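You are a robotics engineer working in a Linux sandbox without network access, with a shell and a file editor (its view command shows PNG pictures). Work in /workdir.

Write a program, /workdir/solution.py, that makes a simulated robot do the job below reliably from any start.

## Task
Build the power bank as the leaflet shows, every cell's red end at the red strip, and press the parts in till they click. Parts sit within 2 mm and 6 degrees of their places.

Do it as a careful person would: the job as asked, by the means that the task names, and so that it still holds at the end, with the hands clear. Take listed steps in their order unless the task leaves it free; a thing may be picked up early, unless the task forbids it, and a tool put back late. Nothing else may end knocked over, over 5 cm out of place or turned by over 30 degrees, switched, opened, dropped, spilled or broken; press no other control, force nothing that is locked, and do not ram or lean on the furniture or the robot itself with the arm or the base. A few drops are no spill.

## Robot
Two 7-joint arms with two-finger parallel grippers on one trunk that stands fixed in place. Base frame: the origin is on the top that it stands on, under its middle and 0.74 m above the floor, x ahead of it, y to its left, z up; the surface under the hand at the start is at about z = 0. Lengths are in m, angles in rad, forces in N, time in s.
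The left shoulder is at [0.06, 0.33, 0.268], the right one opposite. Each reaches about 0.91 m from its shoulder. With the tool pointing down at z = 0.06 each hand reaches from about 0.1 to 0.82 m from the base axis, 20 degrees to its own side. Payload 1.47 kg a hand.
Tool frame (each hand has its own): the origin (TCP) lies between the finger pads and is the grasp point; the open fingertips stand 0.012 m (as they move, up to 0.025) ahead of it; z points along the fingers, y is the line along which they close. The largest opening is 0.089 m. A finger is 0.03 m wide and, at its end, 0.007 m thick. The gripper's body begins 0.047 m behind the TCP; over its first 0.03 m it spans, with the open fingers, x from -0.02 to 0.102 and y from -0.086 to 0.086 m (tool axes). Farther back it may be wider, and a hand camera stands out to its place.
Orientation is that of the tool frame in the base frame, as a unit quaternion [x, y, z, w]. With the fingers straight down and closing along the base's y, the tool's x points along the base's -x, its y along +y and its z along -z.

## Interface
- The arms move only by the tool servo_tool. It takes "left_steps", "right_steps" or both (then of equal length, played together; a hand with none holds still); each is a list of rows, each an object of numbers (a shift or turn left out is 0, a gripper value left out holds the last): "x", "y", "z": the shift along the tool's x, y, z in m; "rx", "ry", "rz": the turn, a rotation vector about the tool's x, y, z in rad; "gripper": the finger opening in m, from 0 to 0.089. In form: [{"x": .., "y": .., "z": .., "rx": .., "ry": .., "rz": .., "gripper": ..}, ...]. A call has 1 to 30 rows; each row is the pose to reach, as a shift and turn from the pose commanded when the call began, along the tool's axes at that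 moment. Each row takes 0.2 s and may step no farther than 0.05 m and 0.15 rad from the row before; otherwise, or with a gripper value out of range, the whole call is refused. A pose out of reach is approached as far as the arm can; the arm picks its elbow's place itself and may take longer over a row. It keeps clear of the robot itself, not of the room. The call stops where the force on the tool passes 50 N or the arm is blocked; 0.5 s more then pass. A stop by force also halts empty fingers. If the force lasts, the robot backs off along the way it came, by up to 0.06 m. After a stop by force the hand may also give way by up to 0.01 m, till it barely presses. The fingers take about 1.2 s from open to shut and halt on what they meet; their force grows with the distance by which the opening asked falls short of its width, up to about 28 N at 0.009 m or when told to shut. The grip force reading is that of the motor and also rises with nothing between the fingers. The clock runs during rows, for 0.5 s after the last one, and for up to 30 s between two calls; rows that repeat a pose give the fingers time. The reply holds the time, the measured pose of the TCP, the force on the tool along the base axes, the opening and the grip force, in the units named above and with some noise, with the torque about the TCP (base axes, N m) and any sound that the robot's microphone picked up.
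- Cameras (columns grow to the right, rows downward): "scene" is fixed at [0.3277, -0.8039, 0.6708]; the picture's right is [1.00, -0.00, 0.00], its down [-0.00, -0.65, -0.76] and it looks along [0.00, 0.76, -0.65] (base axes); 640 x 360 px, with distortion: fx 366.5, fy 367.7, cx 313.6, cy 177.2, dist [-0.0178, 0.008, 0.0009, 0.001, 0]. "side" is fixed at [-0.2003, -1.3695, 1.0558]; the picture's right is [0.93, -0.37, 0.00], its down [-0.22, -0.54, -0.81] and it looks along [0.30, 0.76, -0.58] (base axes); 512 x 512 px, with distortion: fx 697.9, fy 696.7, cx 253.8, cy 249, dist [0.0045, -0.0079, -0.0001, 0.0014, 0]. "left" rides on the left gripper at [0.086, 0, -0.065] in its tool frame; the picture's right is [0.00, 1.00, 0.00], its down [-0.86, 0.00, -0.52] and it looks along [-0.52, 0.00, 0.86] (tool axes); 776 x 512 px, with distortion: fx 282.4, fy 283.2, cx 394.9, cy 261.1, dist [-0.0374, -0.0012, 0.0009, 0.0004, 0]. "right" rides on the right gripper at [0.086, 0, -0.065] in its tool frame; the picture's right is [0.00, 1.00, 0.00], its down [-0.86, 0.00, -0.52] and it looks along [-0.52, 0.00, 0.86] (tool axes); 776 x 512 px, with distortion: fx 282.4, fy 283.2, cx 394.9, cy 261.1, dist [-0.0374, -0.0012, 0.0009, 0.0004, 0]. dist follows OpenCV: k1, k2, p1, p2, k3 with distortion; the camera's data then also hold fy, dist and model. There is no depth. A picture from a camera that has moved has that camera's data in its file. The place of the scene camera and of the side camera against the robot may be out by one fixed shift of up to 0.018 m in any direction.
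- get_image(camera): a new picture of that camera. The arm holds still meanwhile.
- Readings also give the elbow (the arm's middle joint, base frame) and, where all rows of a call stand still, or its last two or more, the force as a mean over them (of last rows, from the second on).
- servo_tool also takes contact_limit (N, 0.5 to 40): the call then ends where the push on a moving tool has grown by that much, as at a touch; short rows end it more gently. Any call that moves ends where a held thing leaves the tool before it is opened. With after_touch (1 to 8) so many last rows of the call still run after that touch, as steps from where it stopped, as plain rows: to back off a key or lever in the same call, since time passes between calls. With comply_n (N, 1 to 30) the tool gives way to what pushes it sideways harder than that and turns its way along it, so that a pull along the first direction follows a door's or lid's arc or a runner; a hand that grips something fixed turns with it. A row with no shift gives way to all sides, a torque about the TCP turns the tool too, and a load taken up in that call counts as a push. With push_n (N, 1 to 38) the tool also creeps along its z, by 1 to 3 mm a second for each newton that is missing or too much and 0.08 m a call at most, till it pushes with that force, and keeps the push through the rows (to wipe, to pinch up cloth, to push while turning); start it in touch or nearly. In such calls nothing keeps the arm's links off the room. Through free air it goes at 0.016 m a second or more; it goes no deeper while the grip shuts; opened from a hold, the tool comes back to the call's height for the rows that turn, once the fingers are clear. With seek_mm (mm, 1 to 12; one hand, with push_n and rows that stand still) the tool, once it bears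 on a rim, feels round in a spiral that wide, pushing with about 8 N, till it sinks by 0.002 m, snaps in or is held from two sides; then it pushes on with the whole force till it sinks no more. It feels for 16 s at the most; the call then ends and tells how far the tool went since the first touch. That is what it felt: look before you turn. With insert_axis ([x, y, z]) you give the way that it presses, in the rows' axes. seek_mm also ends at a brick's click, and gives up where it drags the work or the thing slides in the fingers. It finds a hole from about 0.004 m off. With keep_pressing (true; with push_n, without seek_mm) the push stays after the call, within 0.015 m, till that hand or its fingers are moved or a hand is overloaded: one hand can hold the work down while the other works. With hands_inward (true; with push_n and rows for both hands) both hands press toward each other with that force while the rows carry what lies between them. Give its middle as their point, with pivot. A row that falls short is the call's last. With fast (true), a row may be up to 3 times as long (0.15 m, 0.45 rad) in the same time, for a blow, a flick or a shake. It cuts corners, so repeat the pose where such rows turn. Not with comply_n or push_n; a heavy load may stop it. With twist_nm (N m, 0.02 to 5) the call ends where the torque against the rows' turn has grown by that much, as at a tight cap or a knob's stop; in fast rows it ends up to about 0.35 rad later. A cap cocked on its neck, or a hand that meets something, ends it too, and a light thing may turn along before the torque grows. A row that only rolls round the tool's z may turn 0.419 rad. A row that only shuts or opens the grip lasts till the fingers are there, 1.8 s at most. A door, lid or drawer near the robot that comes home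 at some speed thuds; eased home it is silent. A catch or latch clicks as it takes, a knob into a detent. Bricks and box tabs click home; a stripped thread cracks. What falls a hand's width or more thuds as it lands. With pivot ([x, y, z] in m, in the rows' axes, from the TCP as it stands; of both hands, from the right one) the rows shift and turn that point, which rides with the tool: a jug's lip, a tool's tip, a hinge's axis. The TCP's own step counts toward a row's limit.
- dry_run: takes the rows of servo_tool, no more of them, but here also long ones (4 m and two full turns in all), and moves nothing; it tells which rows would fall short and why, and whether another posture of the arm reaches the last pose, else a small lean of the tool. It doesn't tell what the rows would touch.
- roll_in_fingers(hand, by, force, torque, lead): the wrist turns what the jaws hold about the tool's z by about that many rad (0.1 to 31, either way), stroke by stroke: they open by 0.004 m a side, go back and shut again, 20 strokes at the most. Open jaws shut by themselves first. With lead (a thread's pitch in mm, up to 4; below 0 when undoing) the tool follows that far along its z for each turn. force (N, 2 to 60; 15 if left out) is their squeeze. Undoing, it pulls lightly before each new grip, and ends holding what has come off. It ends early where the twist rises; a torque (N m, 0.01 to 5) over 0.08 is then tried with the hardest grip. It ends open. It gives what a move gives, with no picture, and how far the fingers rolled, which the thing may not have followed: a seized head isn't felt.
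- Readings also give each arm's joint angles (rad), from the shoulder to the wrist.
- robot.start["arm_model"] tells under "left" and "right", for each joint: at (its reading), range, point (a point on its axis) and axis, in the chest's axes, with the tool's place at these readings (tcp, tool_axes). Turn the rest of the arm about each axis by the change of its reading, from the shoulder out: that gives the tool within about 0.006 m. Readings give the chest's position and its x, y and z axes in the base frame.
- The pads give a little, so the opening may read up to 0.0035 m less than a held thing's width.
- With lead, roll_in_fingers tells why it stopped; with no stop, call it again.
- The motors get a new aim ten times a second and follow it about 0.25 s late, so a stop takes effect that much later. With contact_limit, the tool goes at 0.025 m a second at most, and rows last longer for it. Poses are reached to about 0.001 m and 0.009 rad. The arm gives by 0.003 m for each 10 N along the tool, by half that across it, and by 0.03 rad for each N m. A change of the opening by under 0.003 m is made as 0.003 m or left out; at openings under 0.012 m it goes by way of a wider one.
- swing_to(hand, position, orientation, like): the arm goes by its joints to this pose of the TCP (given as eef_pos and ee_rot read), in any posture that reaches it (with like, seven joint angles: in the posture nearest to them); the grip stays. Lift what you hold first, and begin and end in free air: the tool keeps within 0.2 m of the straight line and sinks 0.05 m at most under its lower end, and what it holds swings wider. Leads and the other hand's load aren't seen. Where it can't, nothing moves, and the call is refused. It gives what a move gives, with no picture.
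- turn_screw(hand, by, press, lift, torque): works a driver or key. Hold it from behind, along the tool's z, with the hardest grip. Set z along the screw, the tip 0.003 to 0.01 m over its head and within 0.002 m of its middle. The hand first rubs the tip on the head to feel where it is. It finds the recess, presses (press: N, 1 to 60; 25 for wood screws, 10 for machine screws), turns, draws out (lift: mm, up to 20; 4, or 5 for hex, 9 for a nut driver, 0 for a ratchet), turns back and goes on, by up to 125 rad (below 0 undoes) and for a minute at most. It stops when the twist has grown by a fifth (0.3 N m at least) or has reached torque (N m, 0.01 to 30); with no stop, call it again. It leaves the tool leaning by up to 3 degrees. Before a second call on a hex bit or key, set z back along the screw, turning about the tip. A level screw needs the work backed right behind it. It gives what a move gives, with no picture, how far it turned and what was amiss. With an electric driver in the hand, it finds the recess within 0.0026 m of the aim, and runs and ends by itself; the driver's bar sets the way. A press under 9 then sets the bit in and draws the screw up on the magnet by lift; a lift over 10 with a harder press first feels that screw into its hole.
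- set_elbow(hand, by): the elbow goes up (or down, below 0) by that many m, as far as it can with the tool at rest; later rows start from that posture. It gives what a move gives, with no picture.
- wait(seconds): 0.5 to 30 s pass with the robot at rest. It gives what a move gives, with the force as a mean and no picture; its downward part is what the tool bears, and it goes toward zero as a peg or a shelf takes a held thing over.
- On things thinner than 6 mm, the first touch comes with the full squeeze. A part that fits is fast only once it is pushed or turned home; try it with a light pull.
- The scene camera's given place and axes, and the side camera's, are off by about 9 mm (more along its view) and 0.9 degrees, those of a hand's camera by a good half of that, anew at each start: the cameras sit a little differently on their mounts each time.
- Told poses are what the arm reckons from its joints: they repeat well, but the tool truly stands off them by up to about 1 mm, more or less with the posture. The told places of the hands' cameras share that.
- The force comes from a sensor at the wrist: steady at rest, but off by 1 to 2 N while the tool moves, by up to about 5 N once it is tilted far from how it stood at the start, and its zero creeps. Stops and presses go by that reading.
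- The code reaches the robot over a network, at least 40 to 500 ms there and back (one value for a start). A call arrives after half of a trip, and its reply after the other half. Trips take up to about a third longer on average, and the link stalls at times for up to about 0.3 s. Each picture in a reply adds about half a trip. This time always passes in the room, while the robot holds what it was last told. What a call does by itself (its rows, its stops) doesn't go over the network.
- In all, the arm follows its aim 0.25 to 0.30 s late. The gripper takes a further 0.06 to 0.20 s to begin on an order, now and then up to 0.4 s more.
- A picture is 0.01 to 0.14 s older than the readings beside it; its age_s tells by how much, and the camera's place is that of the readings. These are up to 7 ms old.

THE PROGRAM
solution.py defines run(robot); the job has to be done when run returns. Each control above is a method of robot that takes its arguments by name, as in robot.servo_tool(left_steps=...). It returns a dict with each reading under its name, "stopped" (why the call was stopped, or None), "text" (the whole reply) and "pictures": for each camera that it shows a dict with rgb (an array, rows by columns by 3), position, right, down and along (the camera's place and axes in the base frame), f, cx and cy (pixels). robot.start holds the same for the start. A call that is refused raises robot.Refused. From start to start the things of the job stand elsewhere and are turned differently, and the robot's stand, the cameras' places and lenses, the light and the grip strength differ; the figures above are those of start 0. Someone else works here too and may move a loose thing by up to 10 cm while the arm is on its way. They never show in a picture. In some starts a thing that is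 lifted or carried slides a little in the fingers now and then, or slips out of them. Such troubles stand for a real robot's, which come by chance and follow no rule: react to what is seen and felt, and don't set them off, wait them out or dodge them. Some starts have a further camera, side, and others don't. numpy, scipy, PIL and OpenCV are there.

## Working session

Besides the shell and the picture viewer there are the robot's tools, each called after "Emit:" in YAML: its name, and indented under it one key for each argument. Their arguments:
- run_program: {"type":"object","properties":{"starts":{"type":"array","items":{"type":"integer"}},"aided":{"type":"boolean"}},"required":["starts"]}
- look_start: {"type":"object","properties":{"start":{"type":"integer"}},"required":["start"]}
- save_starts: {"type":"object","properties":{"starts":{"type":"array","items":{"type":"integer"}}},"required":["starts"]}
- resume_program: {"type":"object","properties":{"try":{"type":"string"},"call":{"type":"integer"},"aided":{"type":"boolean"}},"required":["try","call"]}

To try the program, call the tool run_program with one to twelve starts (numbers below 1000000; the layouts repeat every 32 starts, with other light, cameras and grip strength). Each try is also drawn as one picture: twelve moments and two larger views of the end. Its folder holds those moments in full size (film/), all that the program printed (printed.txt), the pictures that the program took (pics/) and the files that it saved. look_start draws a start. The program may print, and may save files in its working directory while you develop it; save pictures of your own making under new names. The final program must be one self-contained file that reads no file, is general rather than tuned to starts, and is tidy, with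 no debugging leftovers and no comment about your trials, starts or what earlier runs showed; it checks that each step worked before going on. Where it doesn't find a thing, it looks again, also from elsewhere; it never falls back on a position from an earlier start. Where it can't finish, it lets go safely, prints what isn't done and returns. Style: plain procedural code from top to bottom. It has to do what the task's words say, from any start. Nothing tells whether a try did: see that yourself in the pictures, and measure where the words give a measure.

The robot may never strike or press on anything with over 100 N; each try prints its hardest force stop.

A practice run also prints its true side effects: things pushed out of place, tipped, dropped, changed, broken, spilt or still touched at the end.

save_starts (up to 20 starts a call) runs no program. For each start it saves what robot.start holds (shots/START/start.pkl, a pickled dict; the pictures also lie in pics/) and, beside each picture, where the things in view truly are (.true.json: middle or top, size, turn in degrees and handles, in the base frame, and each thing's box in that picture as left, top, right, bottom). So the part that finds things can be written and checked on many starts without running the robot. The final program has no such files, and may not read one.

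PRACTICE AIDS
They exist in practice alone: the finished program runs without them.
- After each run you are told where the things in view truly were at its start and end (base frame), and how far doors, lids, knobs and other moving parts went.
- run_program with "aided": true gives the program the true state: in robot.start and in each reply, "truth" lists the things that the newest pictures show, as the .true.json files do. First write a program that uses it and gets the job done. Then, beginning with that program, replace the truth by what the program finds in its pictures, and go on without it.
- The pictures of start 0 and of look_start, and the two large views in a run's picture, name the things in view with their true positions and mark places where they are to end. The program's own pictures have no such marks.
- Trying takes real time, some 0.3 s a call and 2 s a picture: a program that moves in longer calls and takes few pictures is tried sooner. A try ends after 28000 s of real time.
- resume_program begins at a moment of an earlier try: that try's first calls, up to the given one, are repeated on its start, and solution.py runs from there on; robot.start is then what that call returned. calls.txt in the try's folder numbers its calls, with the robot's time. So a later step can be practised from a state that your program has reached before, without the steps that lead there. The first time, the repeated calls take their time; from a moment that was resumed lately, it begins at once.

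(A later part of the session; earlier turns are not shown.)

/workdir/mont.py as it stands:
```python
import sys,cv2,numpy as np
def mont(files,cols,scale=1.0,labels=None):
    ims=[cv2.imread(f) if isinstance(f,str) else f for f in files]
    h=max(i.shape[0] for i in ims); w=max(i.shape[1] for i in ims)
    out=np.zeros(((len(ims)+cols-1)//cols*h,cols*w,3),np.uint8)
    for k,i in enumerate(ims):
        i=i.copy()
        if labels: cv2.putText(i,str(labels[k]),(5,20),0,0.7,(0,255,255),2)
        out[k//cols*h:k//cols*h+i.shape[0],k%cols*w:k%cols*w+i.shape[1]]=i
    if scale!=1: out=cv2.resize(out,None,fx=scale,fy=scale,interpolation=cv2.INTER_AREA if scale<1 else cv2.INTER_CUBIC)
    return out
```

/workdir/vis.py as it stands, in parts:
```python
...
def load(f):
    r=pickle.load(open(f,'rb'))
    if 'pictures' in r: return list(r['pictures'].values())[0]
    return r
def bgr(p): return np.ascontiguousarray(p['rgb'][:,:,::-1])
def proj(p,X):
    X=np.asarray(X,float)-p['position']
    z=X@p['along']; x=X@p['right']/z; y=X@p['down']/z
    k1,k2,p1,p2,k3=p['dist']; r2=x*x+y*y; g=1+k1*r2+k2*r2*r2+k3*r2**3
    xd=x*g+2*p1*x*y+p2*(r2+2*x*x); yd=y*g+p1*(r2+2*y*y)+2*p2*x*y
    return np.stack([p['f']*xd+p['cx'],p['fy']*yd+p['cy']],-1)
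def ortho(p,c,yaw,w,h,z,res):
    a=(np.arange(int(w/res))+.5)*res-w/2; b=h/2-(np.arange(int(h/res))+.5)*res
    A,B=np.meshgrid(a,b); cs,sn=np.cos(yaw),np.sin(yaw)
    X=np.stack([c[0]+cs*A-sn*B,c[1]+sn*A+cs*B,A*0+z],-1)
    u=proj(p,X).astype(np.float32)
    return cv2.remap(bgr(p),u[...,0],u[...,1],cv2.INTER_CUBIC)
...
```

```bash
cd /workdir; cut -c1-260 runs/006_start7/printed.txt
```

```text
move left [0.3  0.55 0.3 ] err [ 1.1 -0.8  0.4] [0. 0. 0.] None pics [] 3.0
move right [ 0.2 -0.1  0.1] err [-0.4 -0.1 -0.1] [-0. -0.  0.] None pics [] 5.3
   cam [-0.24 -1.22 -0.26] [-2.09 -3.94 -1.06]
   tcp [ 0.   0.  -0.1] [0. 0. 0.] [-0.2, -0.1, 0.0]
   tcp [ 0.  -0.1 -0.1] [0. 0. 0.] [-0.3, -0.1, -0.1]
   cam [ 0.36 -0.85 -0.2 ] [-1.07 -2.41 -0.99]
   tcp [ 0.  -0.1 -0.1] [0. 0. 0.] [-0.3, -0.1, -0.1]
move right [ 0.2  -0.1   0.05] err [-0.7  0.2  0.3] [-0.  0.  0.] None pics [] 9.9
   cam [-0.28 -0.6   0.35] [-1.9  -1.83 -0.96]
   tcp [-0.7  0.2  0.4] [0. 0. 0.] [-0.3, 0.1, -0.1]
   tcp [-0.7  0.2  0.4] [0. 0. 0.] [-0.3, -0.1, 0.0]
   cam [-0.25 -0.76  0.39] [-1.31 -2.19 -0.96]
   tcp [-0.7  0.2  0.4] [0. 0. 0.] [-0.2, 0.0, 0.3]
move right [ 0.2  -0.1   0.05] err [0.2 0.1 0.5] [0. 0. 0.] None pics [] 14.4
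   cam [ 0.54 -0.78  0.58] [-1.06 -2.1  -1.23]
   tcp [0.1 0.1 0.5] [0. 0. 0.] [-0.1, 0.1, 0.4]
   tcp [0.1 0.1 0.5] [0. 0. 0.] [-0.2, 0.1, 0.2]
   cam [ 0.45 -0.76  0.59] [-1.11 -2.19 -1.02]
   tcp [0.1 0.1 0.5] [0. 0. 0.] [-0.1, -0.1, 0.0]
move right [ 0.2  -0.1   0.05] err [-0.2  0.1  0.5] [0. 0. 0.] None pics [] 19.1
   cam [ 0.15 -0.76  0.59] [-1.11 -2.19 -1.02]
   tcp [-0.2  0.1  0.5] [0. 0. 0.] [-0.1, 0.0, 0.4]
   tcp [-0.2  0.1  0.5] [0. 0. 0.] [-0.1, 0.1, 0.2]
   cam [ 0.15 -0.76  0.59] [-1.11 -2.19 -1.02]
   tcp [-0.2  0.1  0.5] [0. 0. 0.] [0.0, 0.0, 0.3]
move right [ 0.2  -0.1   0.05] err [-0.2 -0.4  0.5] [0. 0. 0.] None pics [] 23.6
   cam [ 0.15 -1.26  0.59] [-1.11 -2.19 -1.02]
   tcp [-0.2 -0.4  0.5] [0. 0. 0.] [0.2, -0.2, 0.4]
   tcp [-0.2 -0.4  0.5] [0. 0. 0.] [-0.1, 0.1, 0.4]
   cam [ 0.15 -1.26  0.59] [-1.11 -2.19 -1.02]
   tcp [-0.2 -0.4  0.5] [0. 0. 0.] [-0.1, 0.2, 0.5]
move right [ 0.2  -0.1   0.05] err [0.4 0.1 0.5] [0. 0. 0.] None pics [] 28.0
   cam [ 0.75 -0.76  0.59] [-1.14 -2.19 -0.97]
   tcp [0.4 0.1 0.5] [0. 0. 0.] [0.2, 0.2, 0.5]
   tcp [0.4 0.1 0.5] [0. 0. 0.] [-0.1, 0.0, 0.5]
   cam [ 0.75 -0.76  0.59] [-1.11 -2.19 -1.02]
   tcp [0.4 0.1 0.5] [0. 0. 0.] [0.1, 0.0, 0.3]
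move right [ 0.2  -0.1   0.03] err [-0.5 -0.2  0.3] [0. 0. 0.] None pics [] 33.3
move right [ 0.2  -0.1   0.01] err [-0.4  0.   7.2] [0. 0. 0.] stopped in row 22 (right hand): the force on the tool changed by as much as was asked; the commanded pose now lies on the row's line, as far along as the tool got pics [] 38.5
stopped in row 22 (right hand): the force on the tool changed by as much as was asked; the commanded pose now lies on the row's line, as far along as the tool got ['right_elbow: [0.065, -0.3091, 0.5651]', "right joints allow a turn about the tool's z of: [5.41
0.089 [0.1996, -0.1, 0.0122] 0.0887 [0.0, 0.2, 0.7] 0.0
0.089 [0.1996, -0.1, 0.0123] 0.0887 [-0.1, 0.4, 0.6]
move right [ 0.2  -0.1   0.04] err [0.6 0.5 0. ] [ 0. -0.  0.] None pics [] 40.4
move right [ 0.2  -0.1   0.03] err [ 0.5 -0.3 -0.1] [0. 0. 0.] None pics [] 42.0
move right [ 0.2  -0.1   0.01] err [ 0.2  0.3 16.2] [0. 0. 0.] stopped in row 13 (right hand): the force on the tool changed by as much as was asked; the commanded pose now lies on the row's line, as far along as the tool got pics [] 45.3
stopped in row 13 (right hand): the force on the tool changed by as much as was asked; the commanded pose now lies on the row's line, as far along as the tool got ['right_elbow: [0.056, -0.3189, 0.5651]', "right joints allow a turn about the tool's z of: [5.58
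0.06 [0.2002, -0.0997, 0.0212] 0.0599 [-0.3, 0.4, 0.5] 0.0
0.06 [0.2003, -0.0996, 0.0213] 0.0599 [-0.6, 0.4, 0.1]
move right [ 0.2  -0.1   0.04] err [-0.3 -0.5 -0.7] [ 0. -0.  0.] None pics [] 47.3
move right [ 0.2  -0.1   0.03] err [ 0.  -0.2  0.1] [ 0. -0.  0.] None pics [] 49.0
move right [ 0.2  -0.1   0.01] err [ 0.3  0.2 19.2] [0. 0. 0.] stopped in row 10 (right hand): the force on the tool changed by as much as was asked; the commanded pose now lies on the row's line, as far along as the tool got pics [] 51.7
stopped in row 10 (right hand): the force on the tool changed by as much as was asked; the commanded pose now lies on the row's line, as far along as the tool got ['right_elbow: [0.0531, -0.323, 0.5659]', "right joints allow a turn about the tool's z of: [5.58
0.04 [0.2003, -0.0998, 0.0242] 0.04 [0.4, 0.1, 0.9] 0.1
0.04 [0.2002, -0.1, 0.0242] 0.04 [0.4, 0.3, 0.7]
move right [ 0.2  -0.1   0.04] err [-0.2 -0.5 -0.5] [0. 0. 0.] None pics [] 53.8
move right [ 0.2  -0.1   0.03] err [-0.4 -1.2  0. ] [-0.  0.  0.] None pics [] 55.4
move right [ 0.2  -0.1   0.01] err [-0.2 -0.3 20.1] [-0.  0.  0.] stopped in row 9 (right hand): the force on the tool changed by as much as was asked; the commanded pose now lies on the row's line, as far along as the tool got pics [] 58.0
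stopped in row 9 (right hand): the force on the tool changed by as much as was asked; the commanded pose now lies on the row's line, as far along as the tool got ['right_elbow: [0.0518, -0.3242, 0.5659]', "right joints allow a turn about the tool's z of: [5.58
0.03 [0.1998, -0.1003, 0.0251] 0.0301 [-0.4, 0.3, 0.8] 0.2
0.03 [0.1998, -0.1002, 0.0251] 0.0301 [0.1, 0.2, 0.6]
move right [ 0.2  -0.1   0.04] err [-0.2 -0.2  0. ] [-0. -0.  0.] None pics [] 60.0
move right [ 0.2  -0.1   0.03] err [0.1 0.2 0. ] [-0. -0. -0.] None pics [] 61.6
move right [ 0.2  -0.1   0.01] err [ 0.1  0.3 20.3] [-0.  0. -0.] stopped in row 9 (right hand): the force on the tool changed by as much as was asked; the commanded pose now lies on the row's line, as far along as the tool got pics [] 64.3
stopped in row 9 (right hand): the force on the tool changed by as much as was asked; the commanded pose now lies on the row's line, as far along as the tool got ['right_elbow: [0.052, -0.3238, 0.5659]', "right joints allow a turn about the tool's z of: [5.585
0.02 [0.2001, -0.0997, 0.0253] 0.02 [0.2, 0.0, 0.8] 0.1
0.02 [0.2001, -0.0997, 0.0253] 0.02 [0.3, 0.0, 0.6]
move right [ 0.2  -0.1   0.04] err [-0.2 -0.5 -0.3] [ 0. -0. -0.] None pics [] 66.3
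move right [ 0.2  -0.1   0.03] err [-0.1 -0.2 -0.3] [-0. -0. -0.] None pics [] 67.9
move right [ 0.2  -0.1   0.01] err [ 0.3  0.  20.3] [-0. -0. -0.] stopped in row 9 (right hand): the force on the tool changed by as much as was asked; the commanded pose now lies on the row's line, as far along as the tool got pics [] 70.5
stopped in row 9 (right hand): the force on the tool changed by as much as was asked; the commanded pose now lies on the row's line, as far along as the tool got ['right_elbow: [0.0519, -0.3241, 0.5661]', "right joints allow a turn about the tool's z of: [5.58
0.012 [0.2003, -0.1, 0.0253] 0.0121 [0.1, 0.0, 0.5] 0.1
0.012 [0.2003, -0.1001, 0.0253] 0.0121 [0.0, 0.4, 0.2]
move right [ 0.2  -0.1   0.04] err [ 0.  -0.8 -0.5] [0.   0.01 0.01] None pics [] 72.5
move right [ 0.2  -0.1   0.03] err [ 0.1 -0.5  0.4] [0.   0.01 0.01] None pics [] 74.2
move right [ 0.2  -0.1   0.01] err [-0.1  0.  20.3] [0.   0.01 0.01] stopped in row 10 (right hand): the force on the tool changed by as much as was asked; the commanded pose now lies on the row's line, as far along as the tool got pics [] 76.9
stopped in row 10 (right hand): the force on the tool changed by as much as was asked; the commanded pose now lies on the row's line, as far along as the tool got ['right_elbow: [0.0519, -0.3251, 0.566]', "right joints allow a turn about the tool's z of: [5.58
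0.008 [0.1999, -0.1, 0.0253] 0.0079 [-0.2, -0.2, 1.6] 0.2
0.008 [0.1999, -0.0999, 0.0253] 0.0079 [0.0, 0.1, 1.3]
move right [ 0.2  -0.1   0.04] err [-0.4 -0.1  0. ] [ 0.   -0.01 -0.  ] None pics [] 78.8
move right [ 0.2  -0.1   0.03] err [-0.4 -0.4 -0.3] [ 0.   -0.01 -0.  ] None pics [] 80.5
move right [ 0.2  -0.1   0.01] err [-0.3 -0.1 19.5] [ 0. -0. -0.] stopped in row 10 (right hand): the force on the tool changed by as much as was asked; the commanded pose now lies on the row's line, as far along as the tool got pics [] 83.2
stopped in row 10 (right hand): the force on the tool changed by as much as was asked; the commanded pose now lies on the row's line, as far along as the tool got ['right_elbow: [0.0518, -0.3239, 0.5659]', "right joints allow a turn about the tool's z of: [5.5
0.0 [0.1997, -0.1001, 0.0245] 0.0 [0.0, 0.0, 0.8] 22.2
0.0 [0.1997, -0.1001, 0.0245] 0.0 [0.2, -0.2, 0.8]
move right [ 0.2  -0.1   0.04] err [-0.7 -0.7 -0.4] [-0.01 -0.   -0.  ] None pics [] 85.2
move right [ 0.33 -0.03  0.12] err [ 0.5 -0.4 -0.9] [-0.    0.01  0.  ] None pics [] 86.8
move right [ 0.35 -0.03  0.09] err [ 0.5 -0.4 -0.9] [-0.01  0.    0.  ] None pics [] 87.7
move right [ 0.35 -0.01  0.09] err [ 0.2  0.2 -0.7] [-0.   -0.01  0.  ] None pics [] 90.7
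move right [0.33 0.03 0.09] err [ 0.5  0.1 -0.1] [ 0.  0. -0.] None pics [] 93.8
move right [ 0.35 -0.05  0.09] err [-0.1 -0.4 -0.7] [-0.  0. -0.] None pics [] 98.7
move right [ 0.33 -0.09  0.09] err [-0.2 -0.3 -0.4] [-0.01 -0.01 -0.  ] None pics [] 101.6
move right [ 0.31 -0.08  0.09] err [ 0.6  0.2 -0.8] [-0.01 -0.   -0.01] None pics [] 104.7
move right [ 0.3  -0.03  0.09] err [-0.1  0.9 -0.6] [-0.  0.  0.] None pics [] 107.8
move right [ 0.33 -0.03  0.12] err [-0.1  0.3 -0.2] [ 0. -0.  0.] None pics [] 112.0
move right [ 0.3  -0.27  0.08] err [-0.4  0.2  0. ] [-0.  0. -0.] None pics [] 114.2
move right [ 0.29 -0.32  0.08] err [-0.4  0.5  0.7] [-0. -0. -0.] None pics [] 117.3
move right [ 0.28 -0.48  0.08] err [-0.1  0.   1.3] [-0. -0. -0.] None pics [] 120.2
move right [ 0.25 -0.24  0.08] err [-0.3  0.3  0.7] [-0.01 -0.   -0.  ] None pics [] 125.5
clock: 125.5
left_eef_pos: [0.301, 0.5493, 0.3003]
left_ee_rot: [0.0, 1.0, 0.0, 0.0]
left_wrist_force: [0.2, 0.0, 0.0]
left_ft_torque: [0.0, 0.03, 0.0]
left_opening: 0.0887
left_gripper_force: 0.0
left_joint angles: [0.878, -1.292, -0.841, 2.22, -0.867, 1.922, -2.95]
left_elbow: [-0.0838, 0.5643, 0. ['right_elbow: [-0.054, -0.456, 0.512]', "right joints allow a turn about the tool's z of: [2.618, -0.698]", 'chest position: [0.0001, -0.0, 0.2681]', 'chest axes: [[1.0, 0.0, 0.0], [0.0, 1.0, 0.0], [0.0, 0.0, 1.0]]']
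move right [ 0.25 -0.35  0.08] err [ 0.  59.5 -0.4] [ 0. -0. -0.] None pics [] 128.1
clock: 128.1
left_eef_pos: [0.3012, 0.5491, 0.3003]
left_ee_rot: [0.0, 1.0, 0.0, 0.0]
left_wrist_force: [0.1, 0.1, 0.1]
left_ft_torque: [-0.02, 0.02, 0.0]
left_opening: 0.0887
left_gripper_force: 0.0
left_joint angles: [0.878, -1.292, -0.841, 2.22, -0.867, 1.922, -2.95]
left_elbow: [-0.0839, 0.5641, ['right_elbow: [-0.109, -0.4332, 0.49]', "right hand out of reach, approached as far as the arm can: row 2 (row 2: the arm would meet the robot's body; short by 0.023 m and 0.0 rad)", "right joints allow a turn about the tool's z 
move right [ 0.42 -0.3   0.08] err [0.6 0.5 0. ] [-0.    0.01  0.  ] None pics [] 132.2
move right [ 0.45 -0.33  0.08] err [ 0.5  0.3 -0.8] [-0.  0.  0.] None pics [] 136.5
move right [ 0.36 -0.25  0.08] err [-0.9  0.2 -0.4] [-0. -0.  0.] None pics [] 139.2
move right [ 0.35 -0.4   0.08] err [ 0.9  0.5 -0.3] [-0.  0.  0.] None pics [] 142.8
move right [ 0.42 -0.38  0.08] err [-27.   -6.3   0.4] [-0.    0.   -0.46] None pics [] 146.9
clock: 146.9
left_eef_pos: [0.301, 0.5493, 0.3003]
left_ee_rot: [0.0, 1.0, 0.0, 0.0]
left_wrist_force: [0.2, 0.2, -0.1]
left_ft_torque: [-0.04, 0.04, 0.0]
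left_opening: 0.0887
left_gripper_force: 0.1
left_joint angles: [0.876, -1.292, -0.841, 2.22, -0.867, 1.922, -2.95]
left_elbow: [-0.0839, 0.564,  ['right_elbow: [0.0861, -0.6001, 0.1459]', 'right hand out of reach, approached as far as the arm can: row 6 (row 6: joint 2, 7 at its end (1 is at the shoulder); short by 0.004 m and 0.07 rad)', "right joints allow a turn about t
move right [ 0.31 -0.22  0.08] err [-0.7 -0.7 -0.3] [-0.  0. -0.] None pics [] 149.9
move right [ 0.3 -0.3  0.2] err [-0.3 -0.3  0. ] [-0.   -0.01  0.  ] None pics [] 153.9
move left [0.46 0.27 0.07] err [0.8 0.3 0.6] [0. 0. 0.] None pics [] 157.4
move left [0.5  0.22 0.07] err [ 0.  -0.4  0.3] [0. 0. 0.] None pics [] 159.7
move left [0.5  0.33 0.07] err [ 0.1 -0.3  0.6] [0. 0. 0.] None pics [] 163.0
move left [0.46 0.2  0.07] err [15.7 43.   0.7] [-0.   -0.    0.53] None pics [] 167.6
clock: 167.6
left_eef_pos: [0.4707, 0.243, 0.0707]
left_ee_rot: [0.498, 0.867, 0.001, 0.002]
left_wrist_force: [0.5, -0.1, -0.3]
left_ft_torque: [0.02, 0.08, 0.0]
left_opening: 0.0887
left_gripper_force: 0.0
left_joint angles: [1.981, -1.737, -1.374, 2.299, -1.567, 1.826, -3.063]
left_elbow: [0.2232 ['right_joint angles: [-1.742, 1.471, 2.286, 2.691, -0.878, 1.768, -2.089]', 'right_elbow: [0.0499, -0.6209, 0.3312]', "left joints allow a turn about the tool's z of: [0.0, -6.109]", 'chest position: [0.0001, -0.0, 0.2681]', 'chest axes: [
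move left [0.42 0.27 0.07] err [ 50.6 -27.    0.7] [-0.   -0.    1.96] None pics [] 169.7
clock: 169.7
left_eef_pos: [0.4706, 0.243, 0.0707]
left_ee_rot: [0.498, 0.867, 0.0, 0.001]
left_wrist_force: [0.5, -0.1, -0.3]
left_ft_torque: [0.01, 0.08, 0.0]
left_opening: 0.0887
left_gripper_force: 0.1
left_joint angles: [1.981, -1.737, -1.374, 2.299, -1.567, 1.826, -3.063]
left_elbow: [0.2232,  ['right_joint angles: [-1.742, 1.471, 2.286, 2.691, -0.878, 1.768, -2.089]', 'right_elbow: [0.0499, -0.6209, 0.3312]', "left joints allow a turn about the tool's z of: [0.0, -6.109]", 'chest position: [0.0001, -0.0, 0.2681]', 'chest axes:
```

```bash
cd /workdir; python3 -c "
from vis import *
d='runs/006_start7/'
g=lambda i:(255*(i/255)**0.6).astype(np.uint8)
cv2.imwrite('v/a.jpg',mont([g(ortho(load(d+'y%d.pkl'%n),[0.325,-0.027],-np.pi/2,0.28,0.14,0.010,0.0003)) for n in range(7)],2,1))
cv2.imwrite('v/b.jpg',mont([g(bgr(load(d+n+'.pkl'))[:380,130:650]) for n in ['p0','p3','p5','p6','p7','p10','s0','s1','s3']],3,1.25))
"
```

```text
(no output)
```

View /workdir/v/a.jpg

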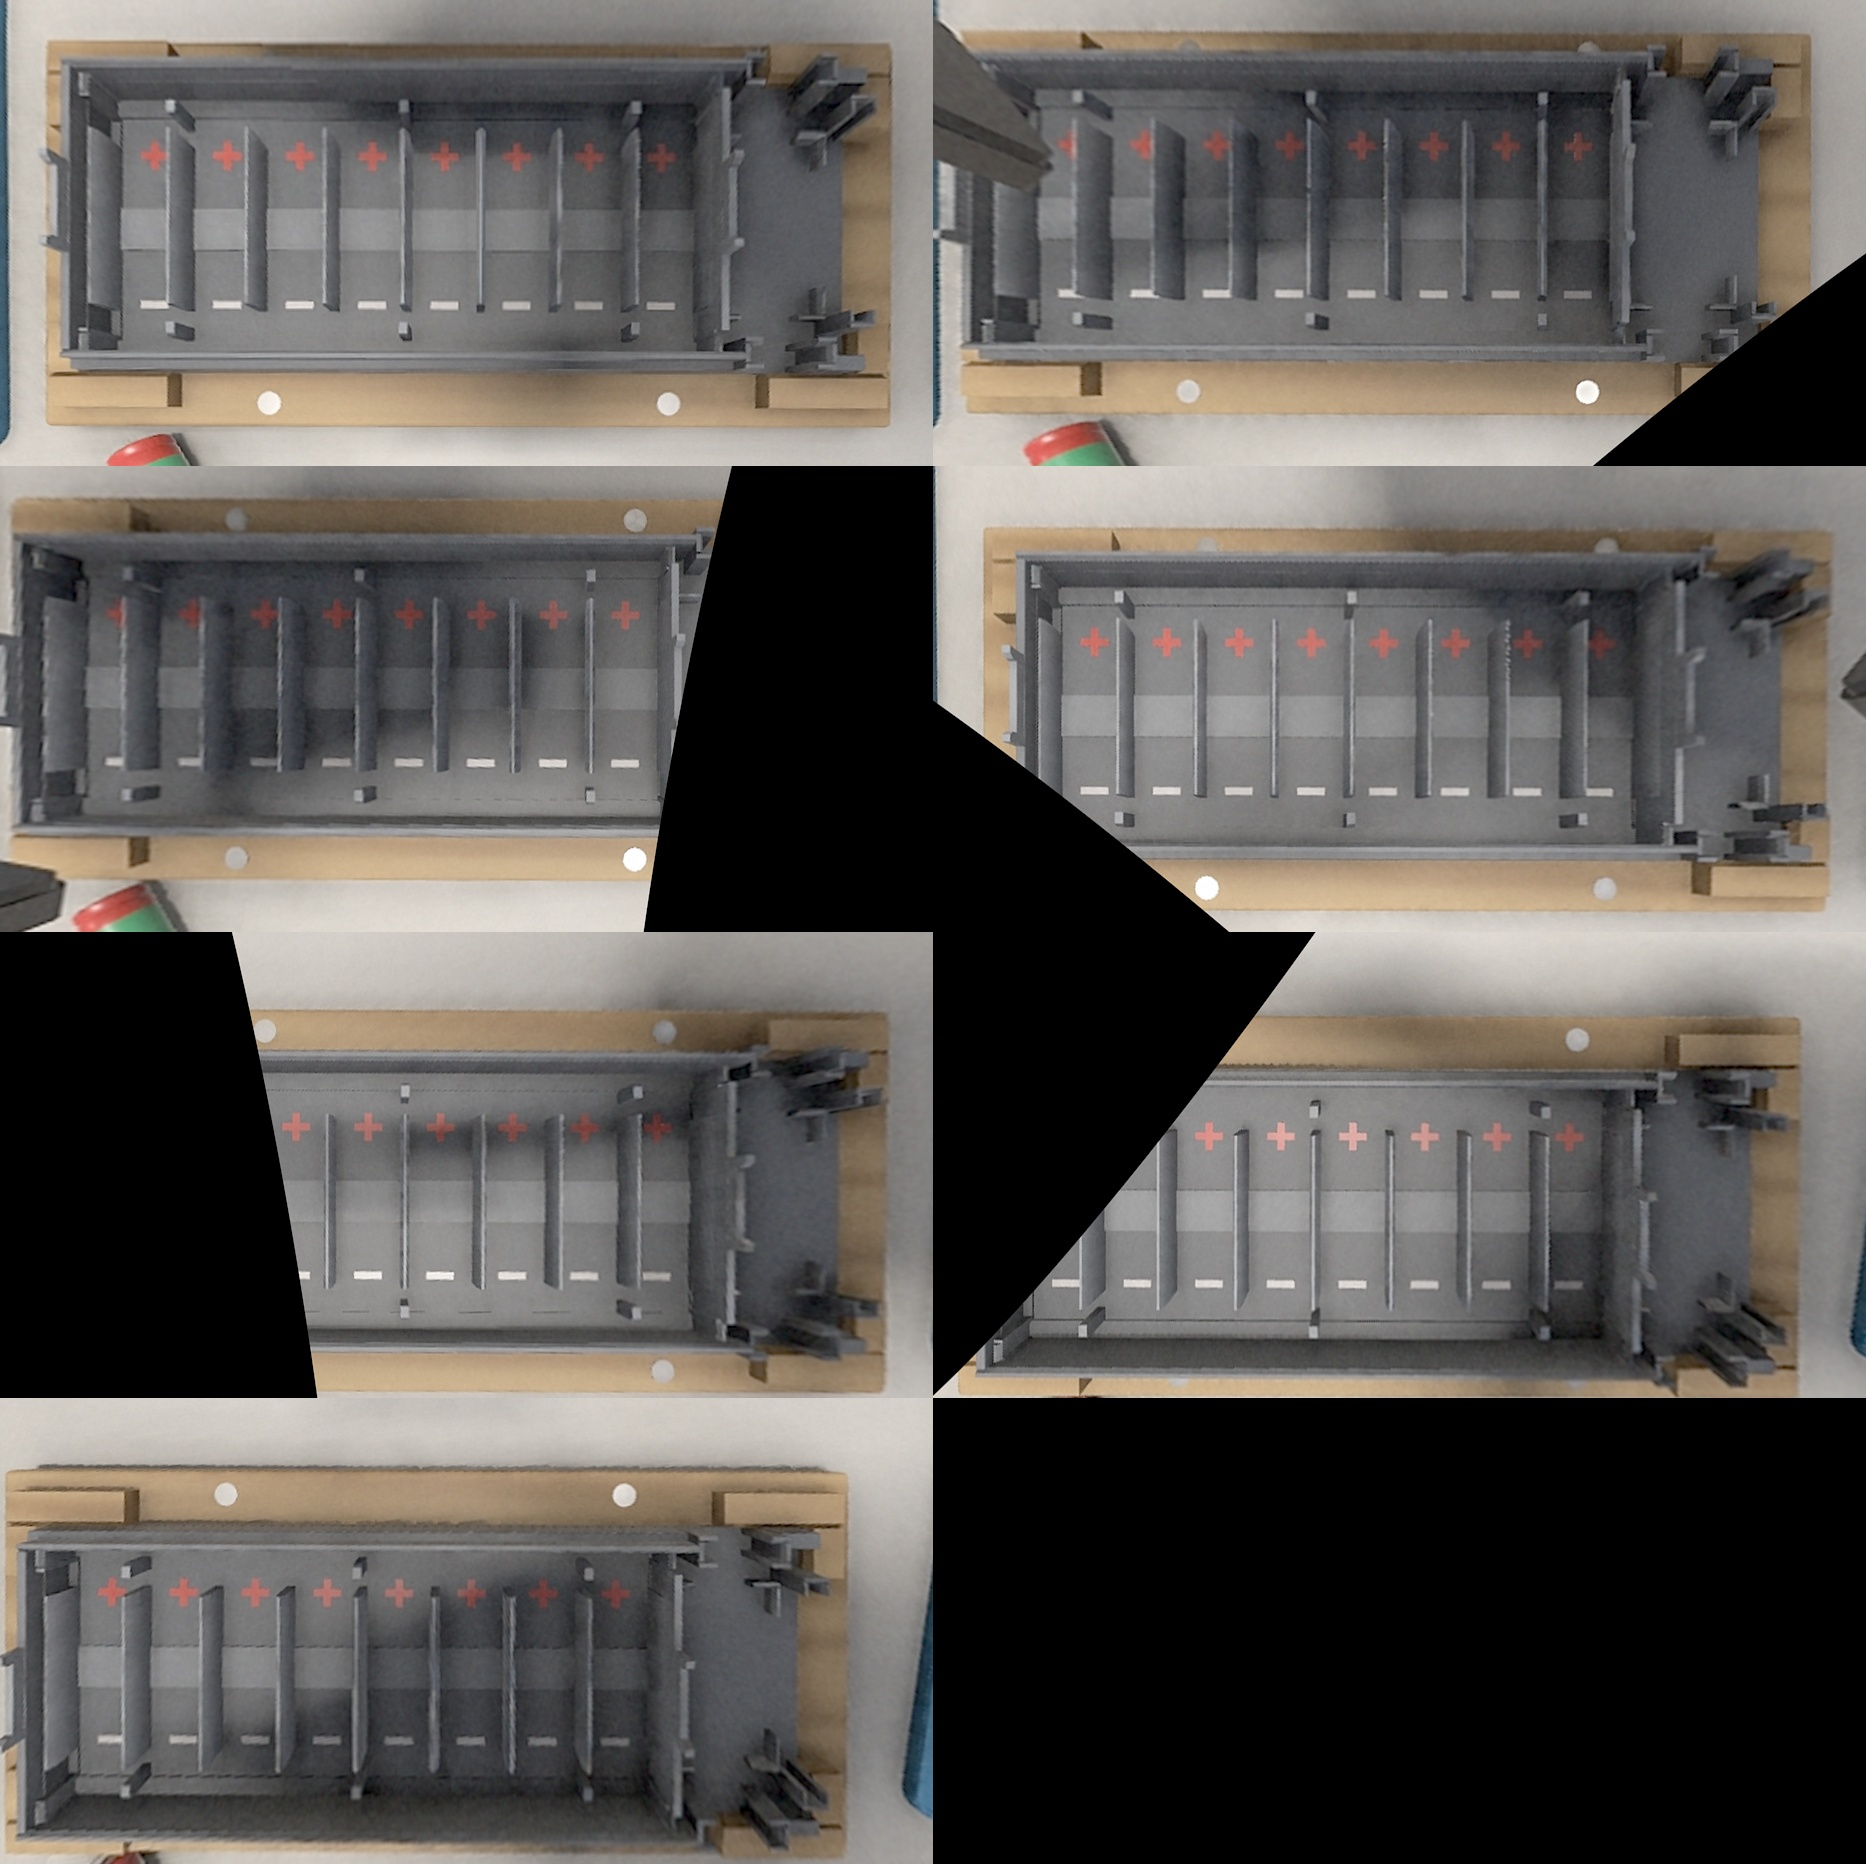

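View /workdir/v/b.jpg

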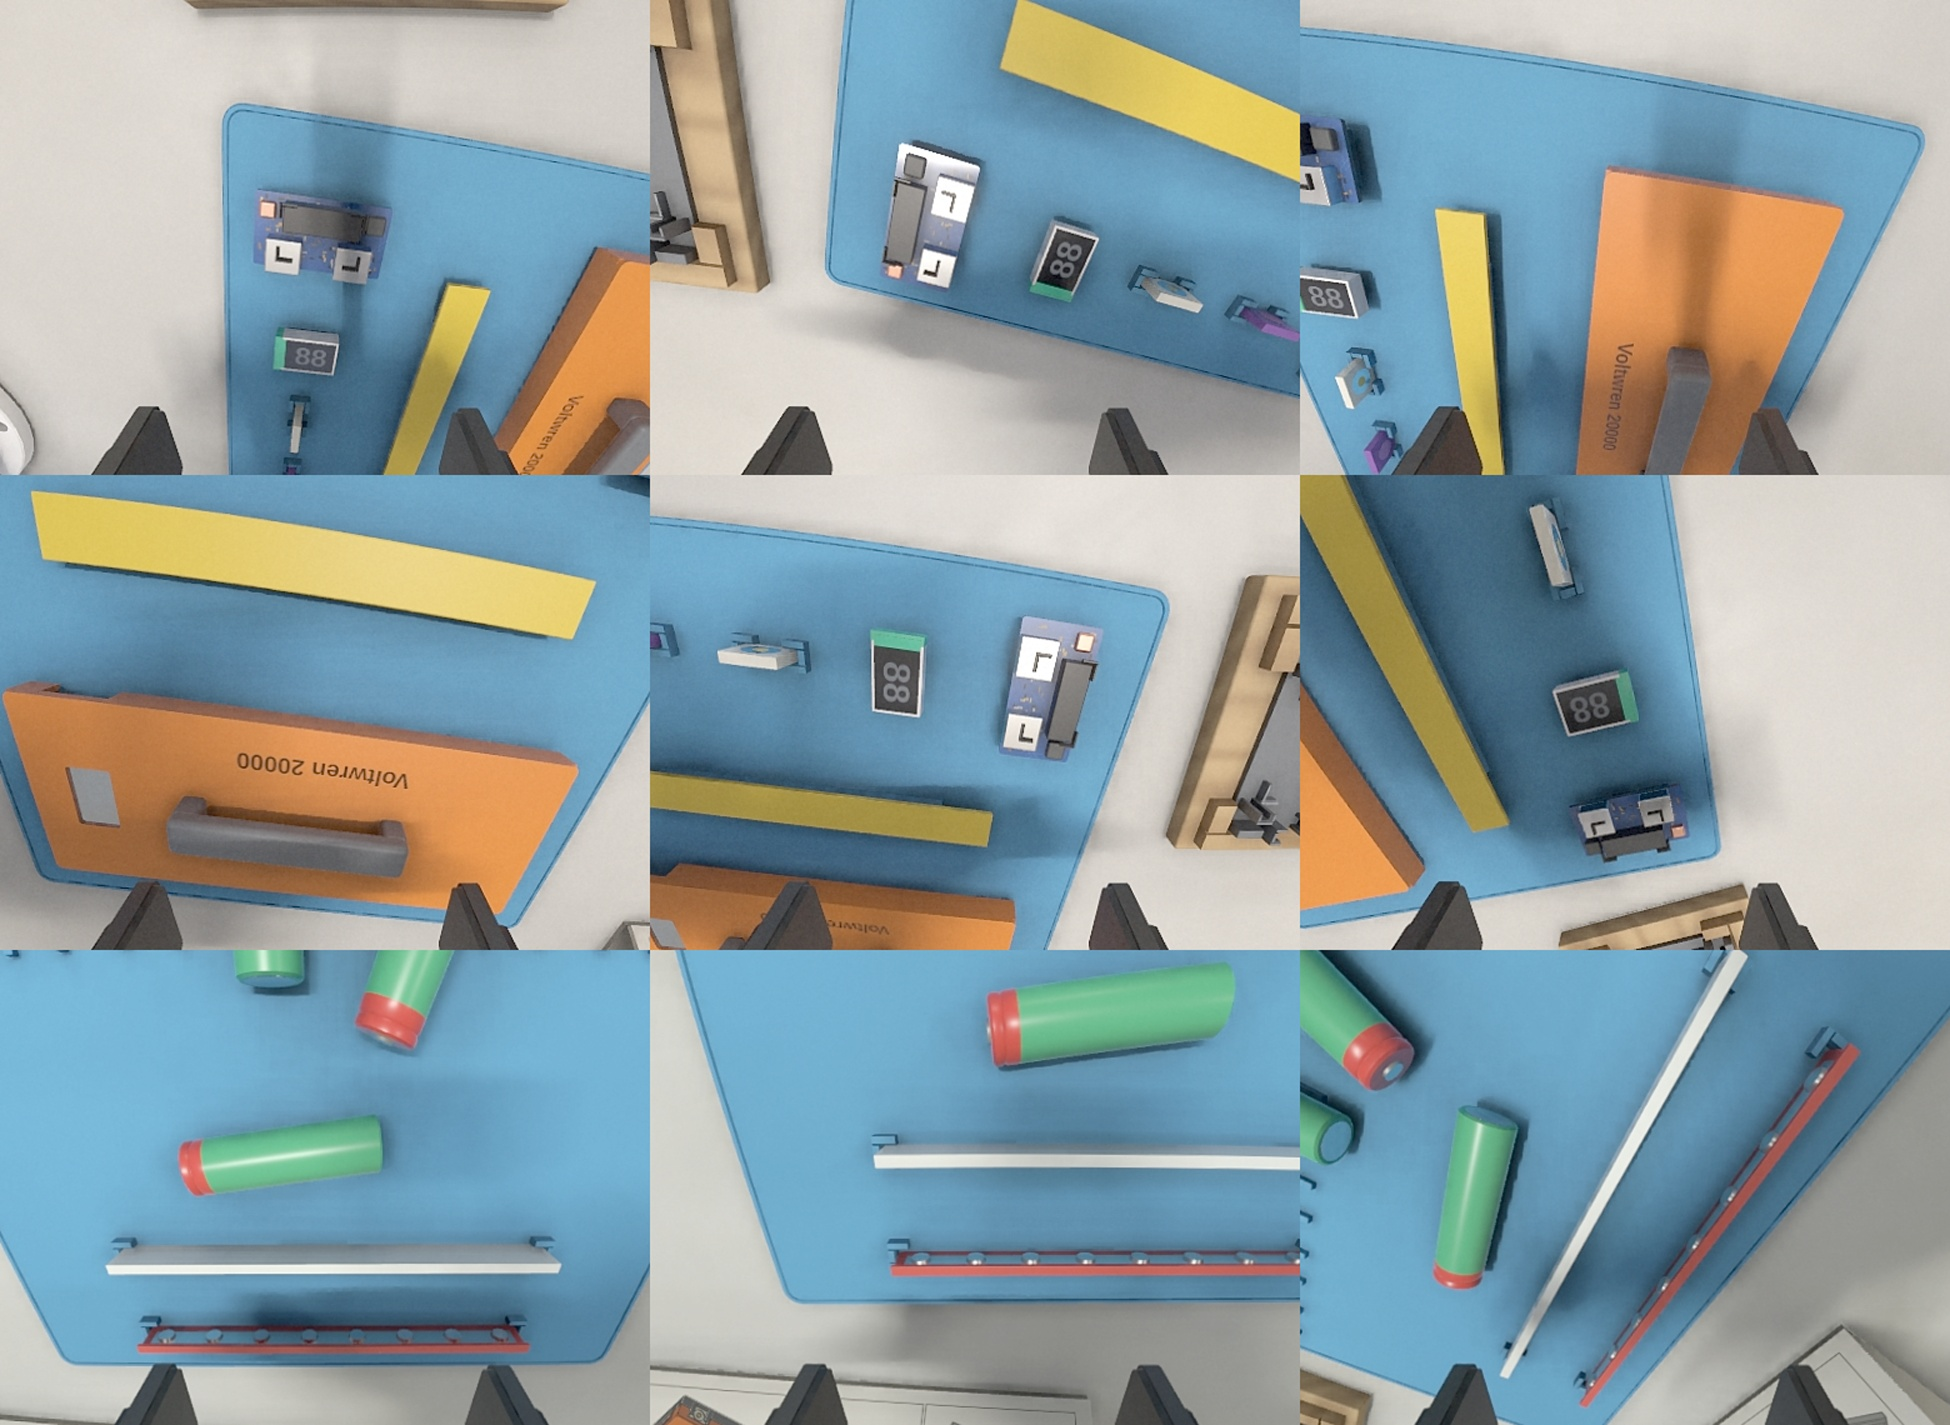

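```bash
cd /workdir; cat > ba.py <<'E'
from vis import *
from scipy.optimize import least_squares
from scipy.spatial.transform import Rotation as Rot
np.set_printoptions(precision=2,suppress=True,linewidth=200)
res=0.0003;W,H=0.30,0.16;c0=[0.325,-0.027]
def tmpl(kind):
    n=45;s=8;t=np.zeros((n*s,n*s),np.float32);a=(np.arange(n*s)+.5)/s*res-n*res/2
    A,B=np.meshgrid(a,a)
    if kind=='p': t=((abs(A)<.0041)&(abs(B)<.0011))|((abs(B)<.0041)&(abs(A)<.0011))
    if kind=='m': t=((abs(A)<.0041)&(abs(B)<.0011))
    if kind=='s': t=A*A+B*B<.0035**2
    t=cv2.resize(t.astype(np.float32),(n,n),interpolation=cv2.INTER_AREA)
    t=cv2.GaussianBlur(t,(0,0),1.0)
    return t[4:-4,4:-4] if kind!='m' else t[12:-12,4:-4]
pts=[('p',-0.0945+0.0215*i,0.022) for i in range(8)]+[('m',-0.0945+0.0215*i,-0.022) for i in range(8)]+[('s',a,b) for a in(-.06,.06) for b in (-.051,.051)]
def detect(p):
    o=ortho(p,c0,-np.pi/2,W,H,0.010,res).astype(np.float32)+8
    L=np.log(o)
    ch={'p':L[...,2]-L[...,1],'m':L.mean(2),'s':L[...,0]}
    M={}
    for k in ch:
        t=tmpl(k);m=cv2.matchTemplate(ch[k],t,cv2.TM_CCOEFF_NORMED)
        M[k]=cv2.copyMakeBorder(np.nan_to_num(m),t.shape[0]//2,t.shape[0]//2,t.shape[1]//2,t.shape[1]//2,0)
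    D={k:cv2.dilate(np.maximum(M[k],0)**3,np.ones((7,7))) for k in M}
    px=lambda a,b:(int((a+W/2)/res),int((H/2-b)/res))
    sc=0
    for k,a,b in pts:
        u,v=px(a,b); sc=sc+D[k][v-45:v+46,u-32:u+33+0]
    dv,du=np.unravel_index(sc.argmax(),sc.shape);dv-=45;du-=32
    out={}
    for i,(k,a,b) in enumerate(pts):
        u,v=px(a,b);u+=du;v+=dv;w=M[k][v-8:v+9,u-8:u+9];j,l=np.unravel_index(w.argmax(),w.shape);u+=l-8;v+=j-8;m=M[k]
        if m[v,u]<0.9: continue
        f=lambda a,b,c:0.5*(a-c)/(a-2*b+c)
        uu=u+f(*m[v,u-1:u+2]);vv=v+f(*m[v-1:v+2,u])
        A=(uu+.5)*res-W/2;B=H/2-(vv+.5)*res
        out[i]=proj(p,[c0[0]+B,c0[1]-A,0.010])
    return out
def corrected(p,e):
    C=np.array([p['right'],p['down'],p['along']]);q=dict(p)
    q['position']=p['position']+C.T@e[:3];C=(C.T@Rot.from_rotvec(e[3:6]).as_matrix()).T
    q['right'],q['down'],q['along']=C
    return q
if __name__=='__main__':
    fs=['runs/006_start7/y%d.pkl'%i for i in range(7)]+['runs/005_start7/t%d.pkl'%i for i in range(12)]+['runs/004_start7/%s.pkl'%i for i in ['a0','a1','a2','a3','a5','a6','l1']]
    P=[load(f) for f in fs];O=[detect(p) for p in P];print([len(o) for o in O])
    def model(g):
        return np.array([(g[0]+g[1]*i,g[2],g[3]) for i in range(8)]+[(g[0]+g[1]*i,-g[2],g[3]) for i in range(8)]+[(g[4]+a*g[5],b*g[6],g[7]) for a in(-1,1) for b in (-1,1)])
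    def world(x,X):
        return X@Rot.from_euler('z',x[2]).as_matrix().T+[x[0],x[1],0]
    def r(x,per=False):
        X=world(x[6:9],model(np.r_[x[9:13],0,x[13:16]]));out=[]
        for n,(p,o) in enumerate(zip(P,O)):
            if not o: continue
            d=x[16+6*n:22+6*n]
            out.append(np.r_[(proj(corrected(p,x[:6]+d),X[list(o)])-np.array(list(o.values()))).ravel()/0.15,d[:3]/(0.0002 if n<7 else .0004),d[3:]/0.001])
        return out if per else np.concatenate(out)
    x=np.r_[np.zeros(6),0.325,-0.027,-np.pi/2,-0.0945,0.0215,0.022,0.010,0.06,0.051,0.008,np.zeros(6*len(P))]
    s=least_squares(r,x,loss='soft_l1',x_scale=1e-3);x=s.x
    print(x[:16]*1000);print(np.sqrt(np.diag(np.linalg.pinv(s.jac.T@s.jac)))[:16]*1000)
    for n,o in enumerate(r(x,True)): print(fs[n][-7:],np.sqrt(np.mean(o[:-6]**2))*0.15,x[16+6*n:22+6*n]*1000)
    pickle.dump((fs,x),open('ba7.pkl','wb'))
E
python3 ba.py
```

```text
[17, 14, 12, 16, 13, 14, 12, 8, 8, 9, 14, 15, 14, 18, 19, 18, 11, 13, 13, 10, 16, 15, 10, 3, 10, 12]
[    7.45    -2.87    -3.57     2.6     -1.5     -2.56   320.11   -20.86 -1572.13   -92.92    21.39    21.97    13.15    59.94    50.97    11.19]
[0.12 0.37 0.73 0.45 0.64 1.31 0.11 0.11 1.41 0.15 0.03 0.03 0.71 0.09 0.08 0.71]
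/y0.pkl 0.05937129383639384 [-0.12 -0.12  0.14  0.24 -0.19  0.24]
/y1.pkl 0.09180714826043587 [ 0.1   0.   -0.01 -0.4   0.66  0.61]
/y2.pkl 0.1332674877577831 [ 0.01 -0.   -0.06 -0.7   0.5   0.05]
/y3.pkl 0.04289832531499633 [-0.1   0.07  0.06 -0.22 -0.19 -0.46]
/y4.pkl 0.15535444585408195 [-0.2   0.17  0.26 -0.58 -0.27 -0.46]
/y5.pkl 0.0872475265711171 [ 0.02  0.18 -0.04 -0.45 -1.04 -0.16]
/y6.pkl 0.10908922332418615 [-20.83  -2.06  -1.55   0.16  -1.3   -0.28]
/t0.pkl 0.06493116443710444 [ 0.34 -0.01 -0.1   0.2   0.19  0.12]
/t1.pkl 0.08019192476145706 [ 0.12  0.37 -0.17 -0.09 -0.31  0.25]
/t2.pkl 0.1250109028797615 [-0.06 -0.01 -0.06  0.38 -0.46 -0.06]
/t3.pkl 0.09255811771132604 [-0.13 -0.07  0.01 -0.11 -0.26  0.06]
/t4.pkl 0.08948019376735167 [ 0.06 -0.03 -0.34  1.04  0.44  0.55]
/t5.pkl 0.064959444494811 [ 0.1   0.24 -0.04  0.11 -0.24 -0.48]
/t6.pkl 0.10698216699287501 [-0.05  0.05  0.4  -0.18  0.34  0.57]
/t7.pkl 0.08597686789356196 [ 0.12  0.44  0.04  0.01  0.23 -0.28]
/t8.pkl 0.0881813767382602 [ 0.26 -0.39  0.02  0.71  0.18 -1.3 ]
/t9.pkl 0.06808603008627034 [-0.31  0.65 -0.01 -0.1  -0.19  0.66]
t10.pkl 0.07412284781050699 [ 0.26  0.02 -0.02  0.54  0.63 -0.91]
t11.pkl 0.11682363003949679 [ 0.41 -0.11 -0.02  1.22  0.95 -0.7 ]
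/a0.pkl 0.04988405822627516 [ 0.14  0.3   0.14 -0.5  -0.03  0.94]
/a1.pkl 0.07832608992566208 [ 0.4   0.03 -0.15 -0.16  0.24  0.19]
/a2.pkl 0.09633624663652705 [-0.14 -0.42  0.45  0.02 -0.3  -0.3 ]
/a3.pkl 0.058950097033746485 [ 0.17 -0.14  0.12 -0.68  0.    0.11]
/a5.pkl 0.06865488580349514 [ 0.27 -0.08 -0.12  0.04  0.12  0.55]
/a6.pkl 0.06836915757125116 [ 0.1  -0.25 -0.1  -0.19  0.07  0.19]
/l1.pkl 0.05419478926138308 [ 0.07 -0.66  0.01  0.24 -0.11 -0.06]
```

```bash
cd /workdir; cat > geo.py <<'E'
from ba import *
fs,x=pickle.load(open('ba7.pkl','rb'))
PP={}
for n,f in enumerate(fs):
    if n==6: continue
    q=corrected(load(f),x[:6]+x[16+6*n:22+6*n])
    R=Rot.from_euler('z',x[8]).as_matrix()
    q['position']=R.T@(q['position']-[x[6],x[7],x[12]])   # z=0: case floor
    for k in('right','down','along'): q[k]=R.T@q[k]
    PP[f.split('/')[-1][:-4]]=q
def grid(o,c,w,h,res,step=0.005):
    o=o.copy()
    for a in np.arange(np.ceil((c[0]-w/2)/step),(c[0]+w/2)/step)*step:
        u=int((a-c[0]+w/2)/res); 
        for b in np.arange(np.ceil((c[1]-h/2)/step),(c[1]+h/2)/step)*step:
            v=int((c[1]+h/2-b)/res); cv2.drawMarker(o,(u,v),(0,255,255),cv2.MARKER_CROSS,5)
            cv2.putText(o,'%d'%round(b*1000),(0,v+4),0,0.35,(0,0,255))
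        cv2.putText(o,'%d'%round(a*1000),(u-8,10),0,0.35,(0,0,255))
    return o
def gam(i,g=0.6): return (255*(i/255)**g).astype(np.uint8)
if __name__=='__main__':
    for k,q in PP.items(): print(k,q['position']*1000)
    c=[0.092,0.0];w,h,res=0.06,0.095,0.0002
    zs=np.arange(-0.003,0.028,0.0005);cost=[];means=[]
    for z in zs:
        G=[];
        for k,q in PP.items():
            if abs(q['position'][0]-0.09)>0.11 or q['position'][2]>0.2: continue
            o=ortho(q,c,0,w,h,z,res).astype(np.float32).mean(2);ok=cv2.erode((o>0).astype(np.uint8),np.ones((9,9)))>0
            l=np.log(o+10);g=cv2.GaussianBlur(l,(0,0),1)-cv2.GaussianBlur(l,(0,0),5);G.append(np.where(ok,g,np.nan))
        m=np.nanmedian(G,0);means.append(m);cost.append(cv2.GaussianBlur(m*m,(0,0),3))
    cost=np.array(cost);Z=zs[cost.argmax(0)]
    im=cv2.applyColorMap(np.clip((Z+0.003)/0.031*255,0,255).astype(np.uint8),cv2.COLORMAP_JET)
    im=(im*np.clip(np.sqrt(cost.max(0))/0.1,0,1)[...,None]).astype(np.uint8)
    L=[cv2.cvtColor(np.clip(128+means[int(round((z+0.003)/0.0005))]*400,0,255).astype(np.uint8),cv2.COLOR_GRAY2BGR) for z in (0,.003,.005,.007,.009,.011,.013,.015,.017,.019,.021)]
    cv2.imwrite('v/a.jpg',mont([grid(i,c,w,h,res,0.01) for i in L+[im]],6,1,[0,3,5,7,9,11,13,15,17,19,21,'z']))
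    np.savez('v/depth.npz',Z=Z,cost=cost.max(0))
E
python3 geo.py
```

```text
y0 [  2.38 -55.33 142.39]
y1 [ 42.76 -46.5  142.48]
y2 [ 38.32 -12.75 142.99]
y3 [-34.94 -36.85 142.69]
y4 [-21.36   1.51 142.41]
y5 [ -5.29  47.16 142.49]
t0 [ 92.8  -39.46 120.91]
t1 [ 93.17  14.38 132.31]
t2 [ 93.21  43.84 131.91]
t3 [ 32.79 -40.06 121.02]
t4 [ 32.63  13.35 132.36]
t5 [ 32.75  43.6  132.33]
t6 [-28.01 -40.07 121.07]
t7 [-27.54  13.24 131.68]
t8 [-27.83  43.23 131.79]
t9 [-87.44 -39.47 121.19]
t10 [-88.39  13.03 132.51]
t11 [-87.38  43.01 131.88]
a0 [ 22.45 -81.45 253.24]
a1 [ 22.49 -80.92 153.35]
a2 [ 22.13 -80.29 112.71]
a3 [ 62.83 -81.08 113.15]
a5 [109.3    2.38 123.31]
a6 [ 29.74   5.04 123.09]
l1 [ 23.29  64.69 256.72]
```

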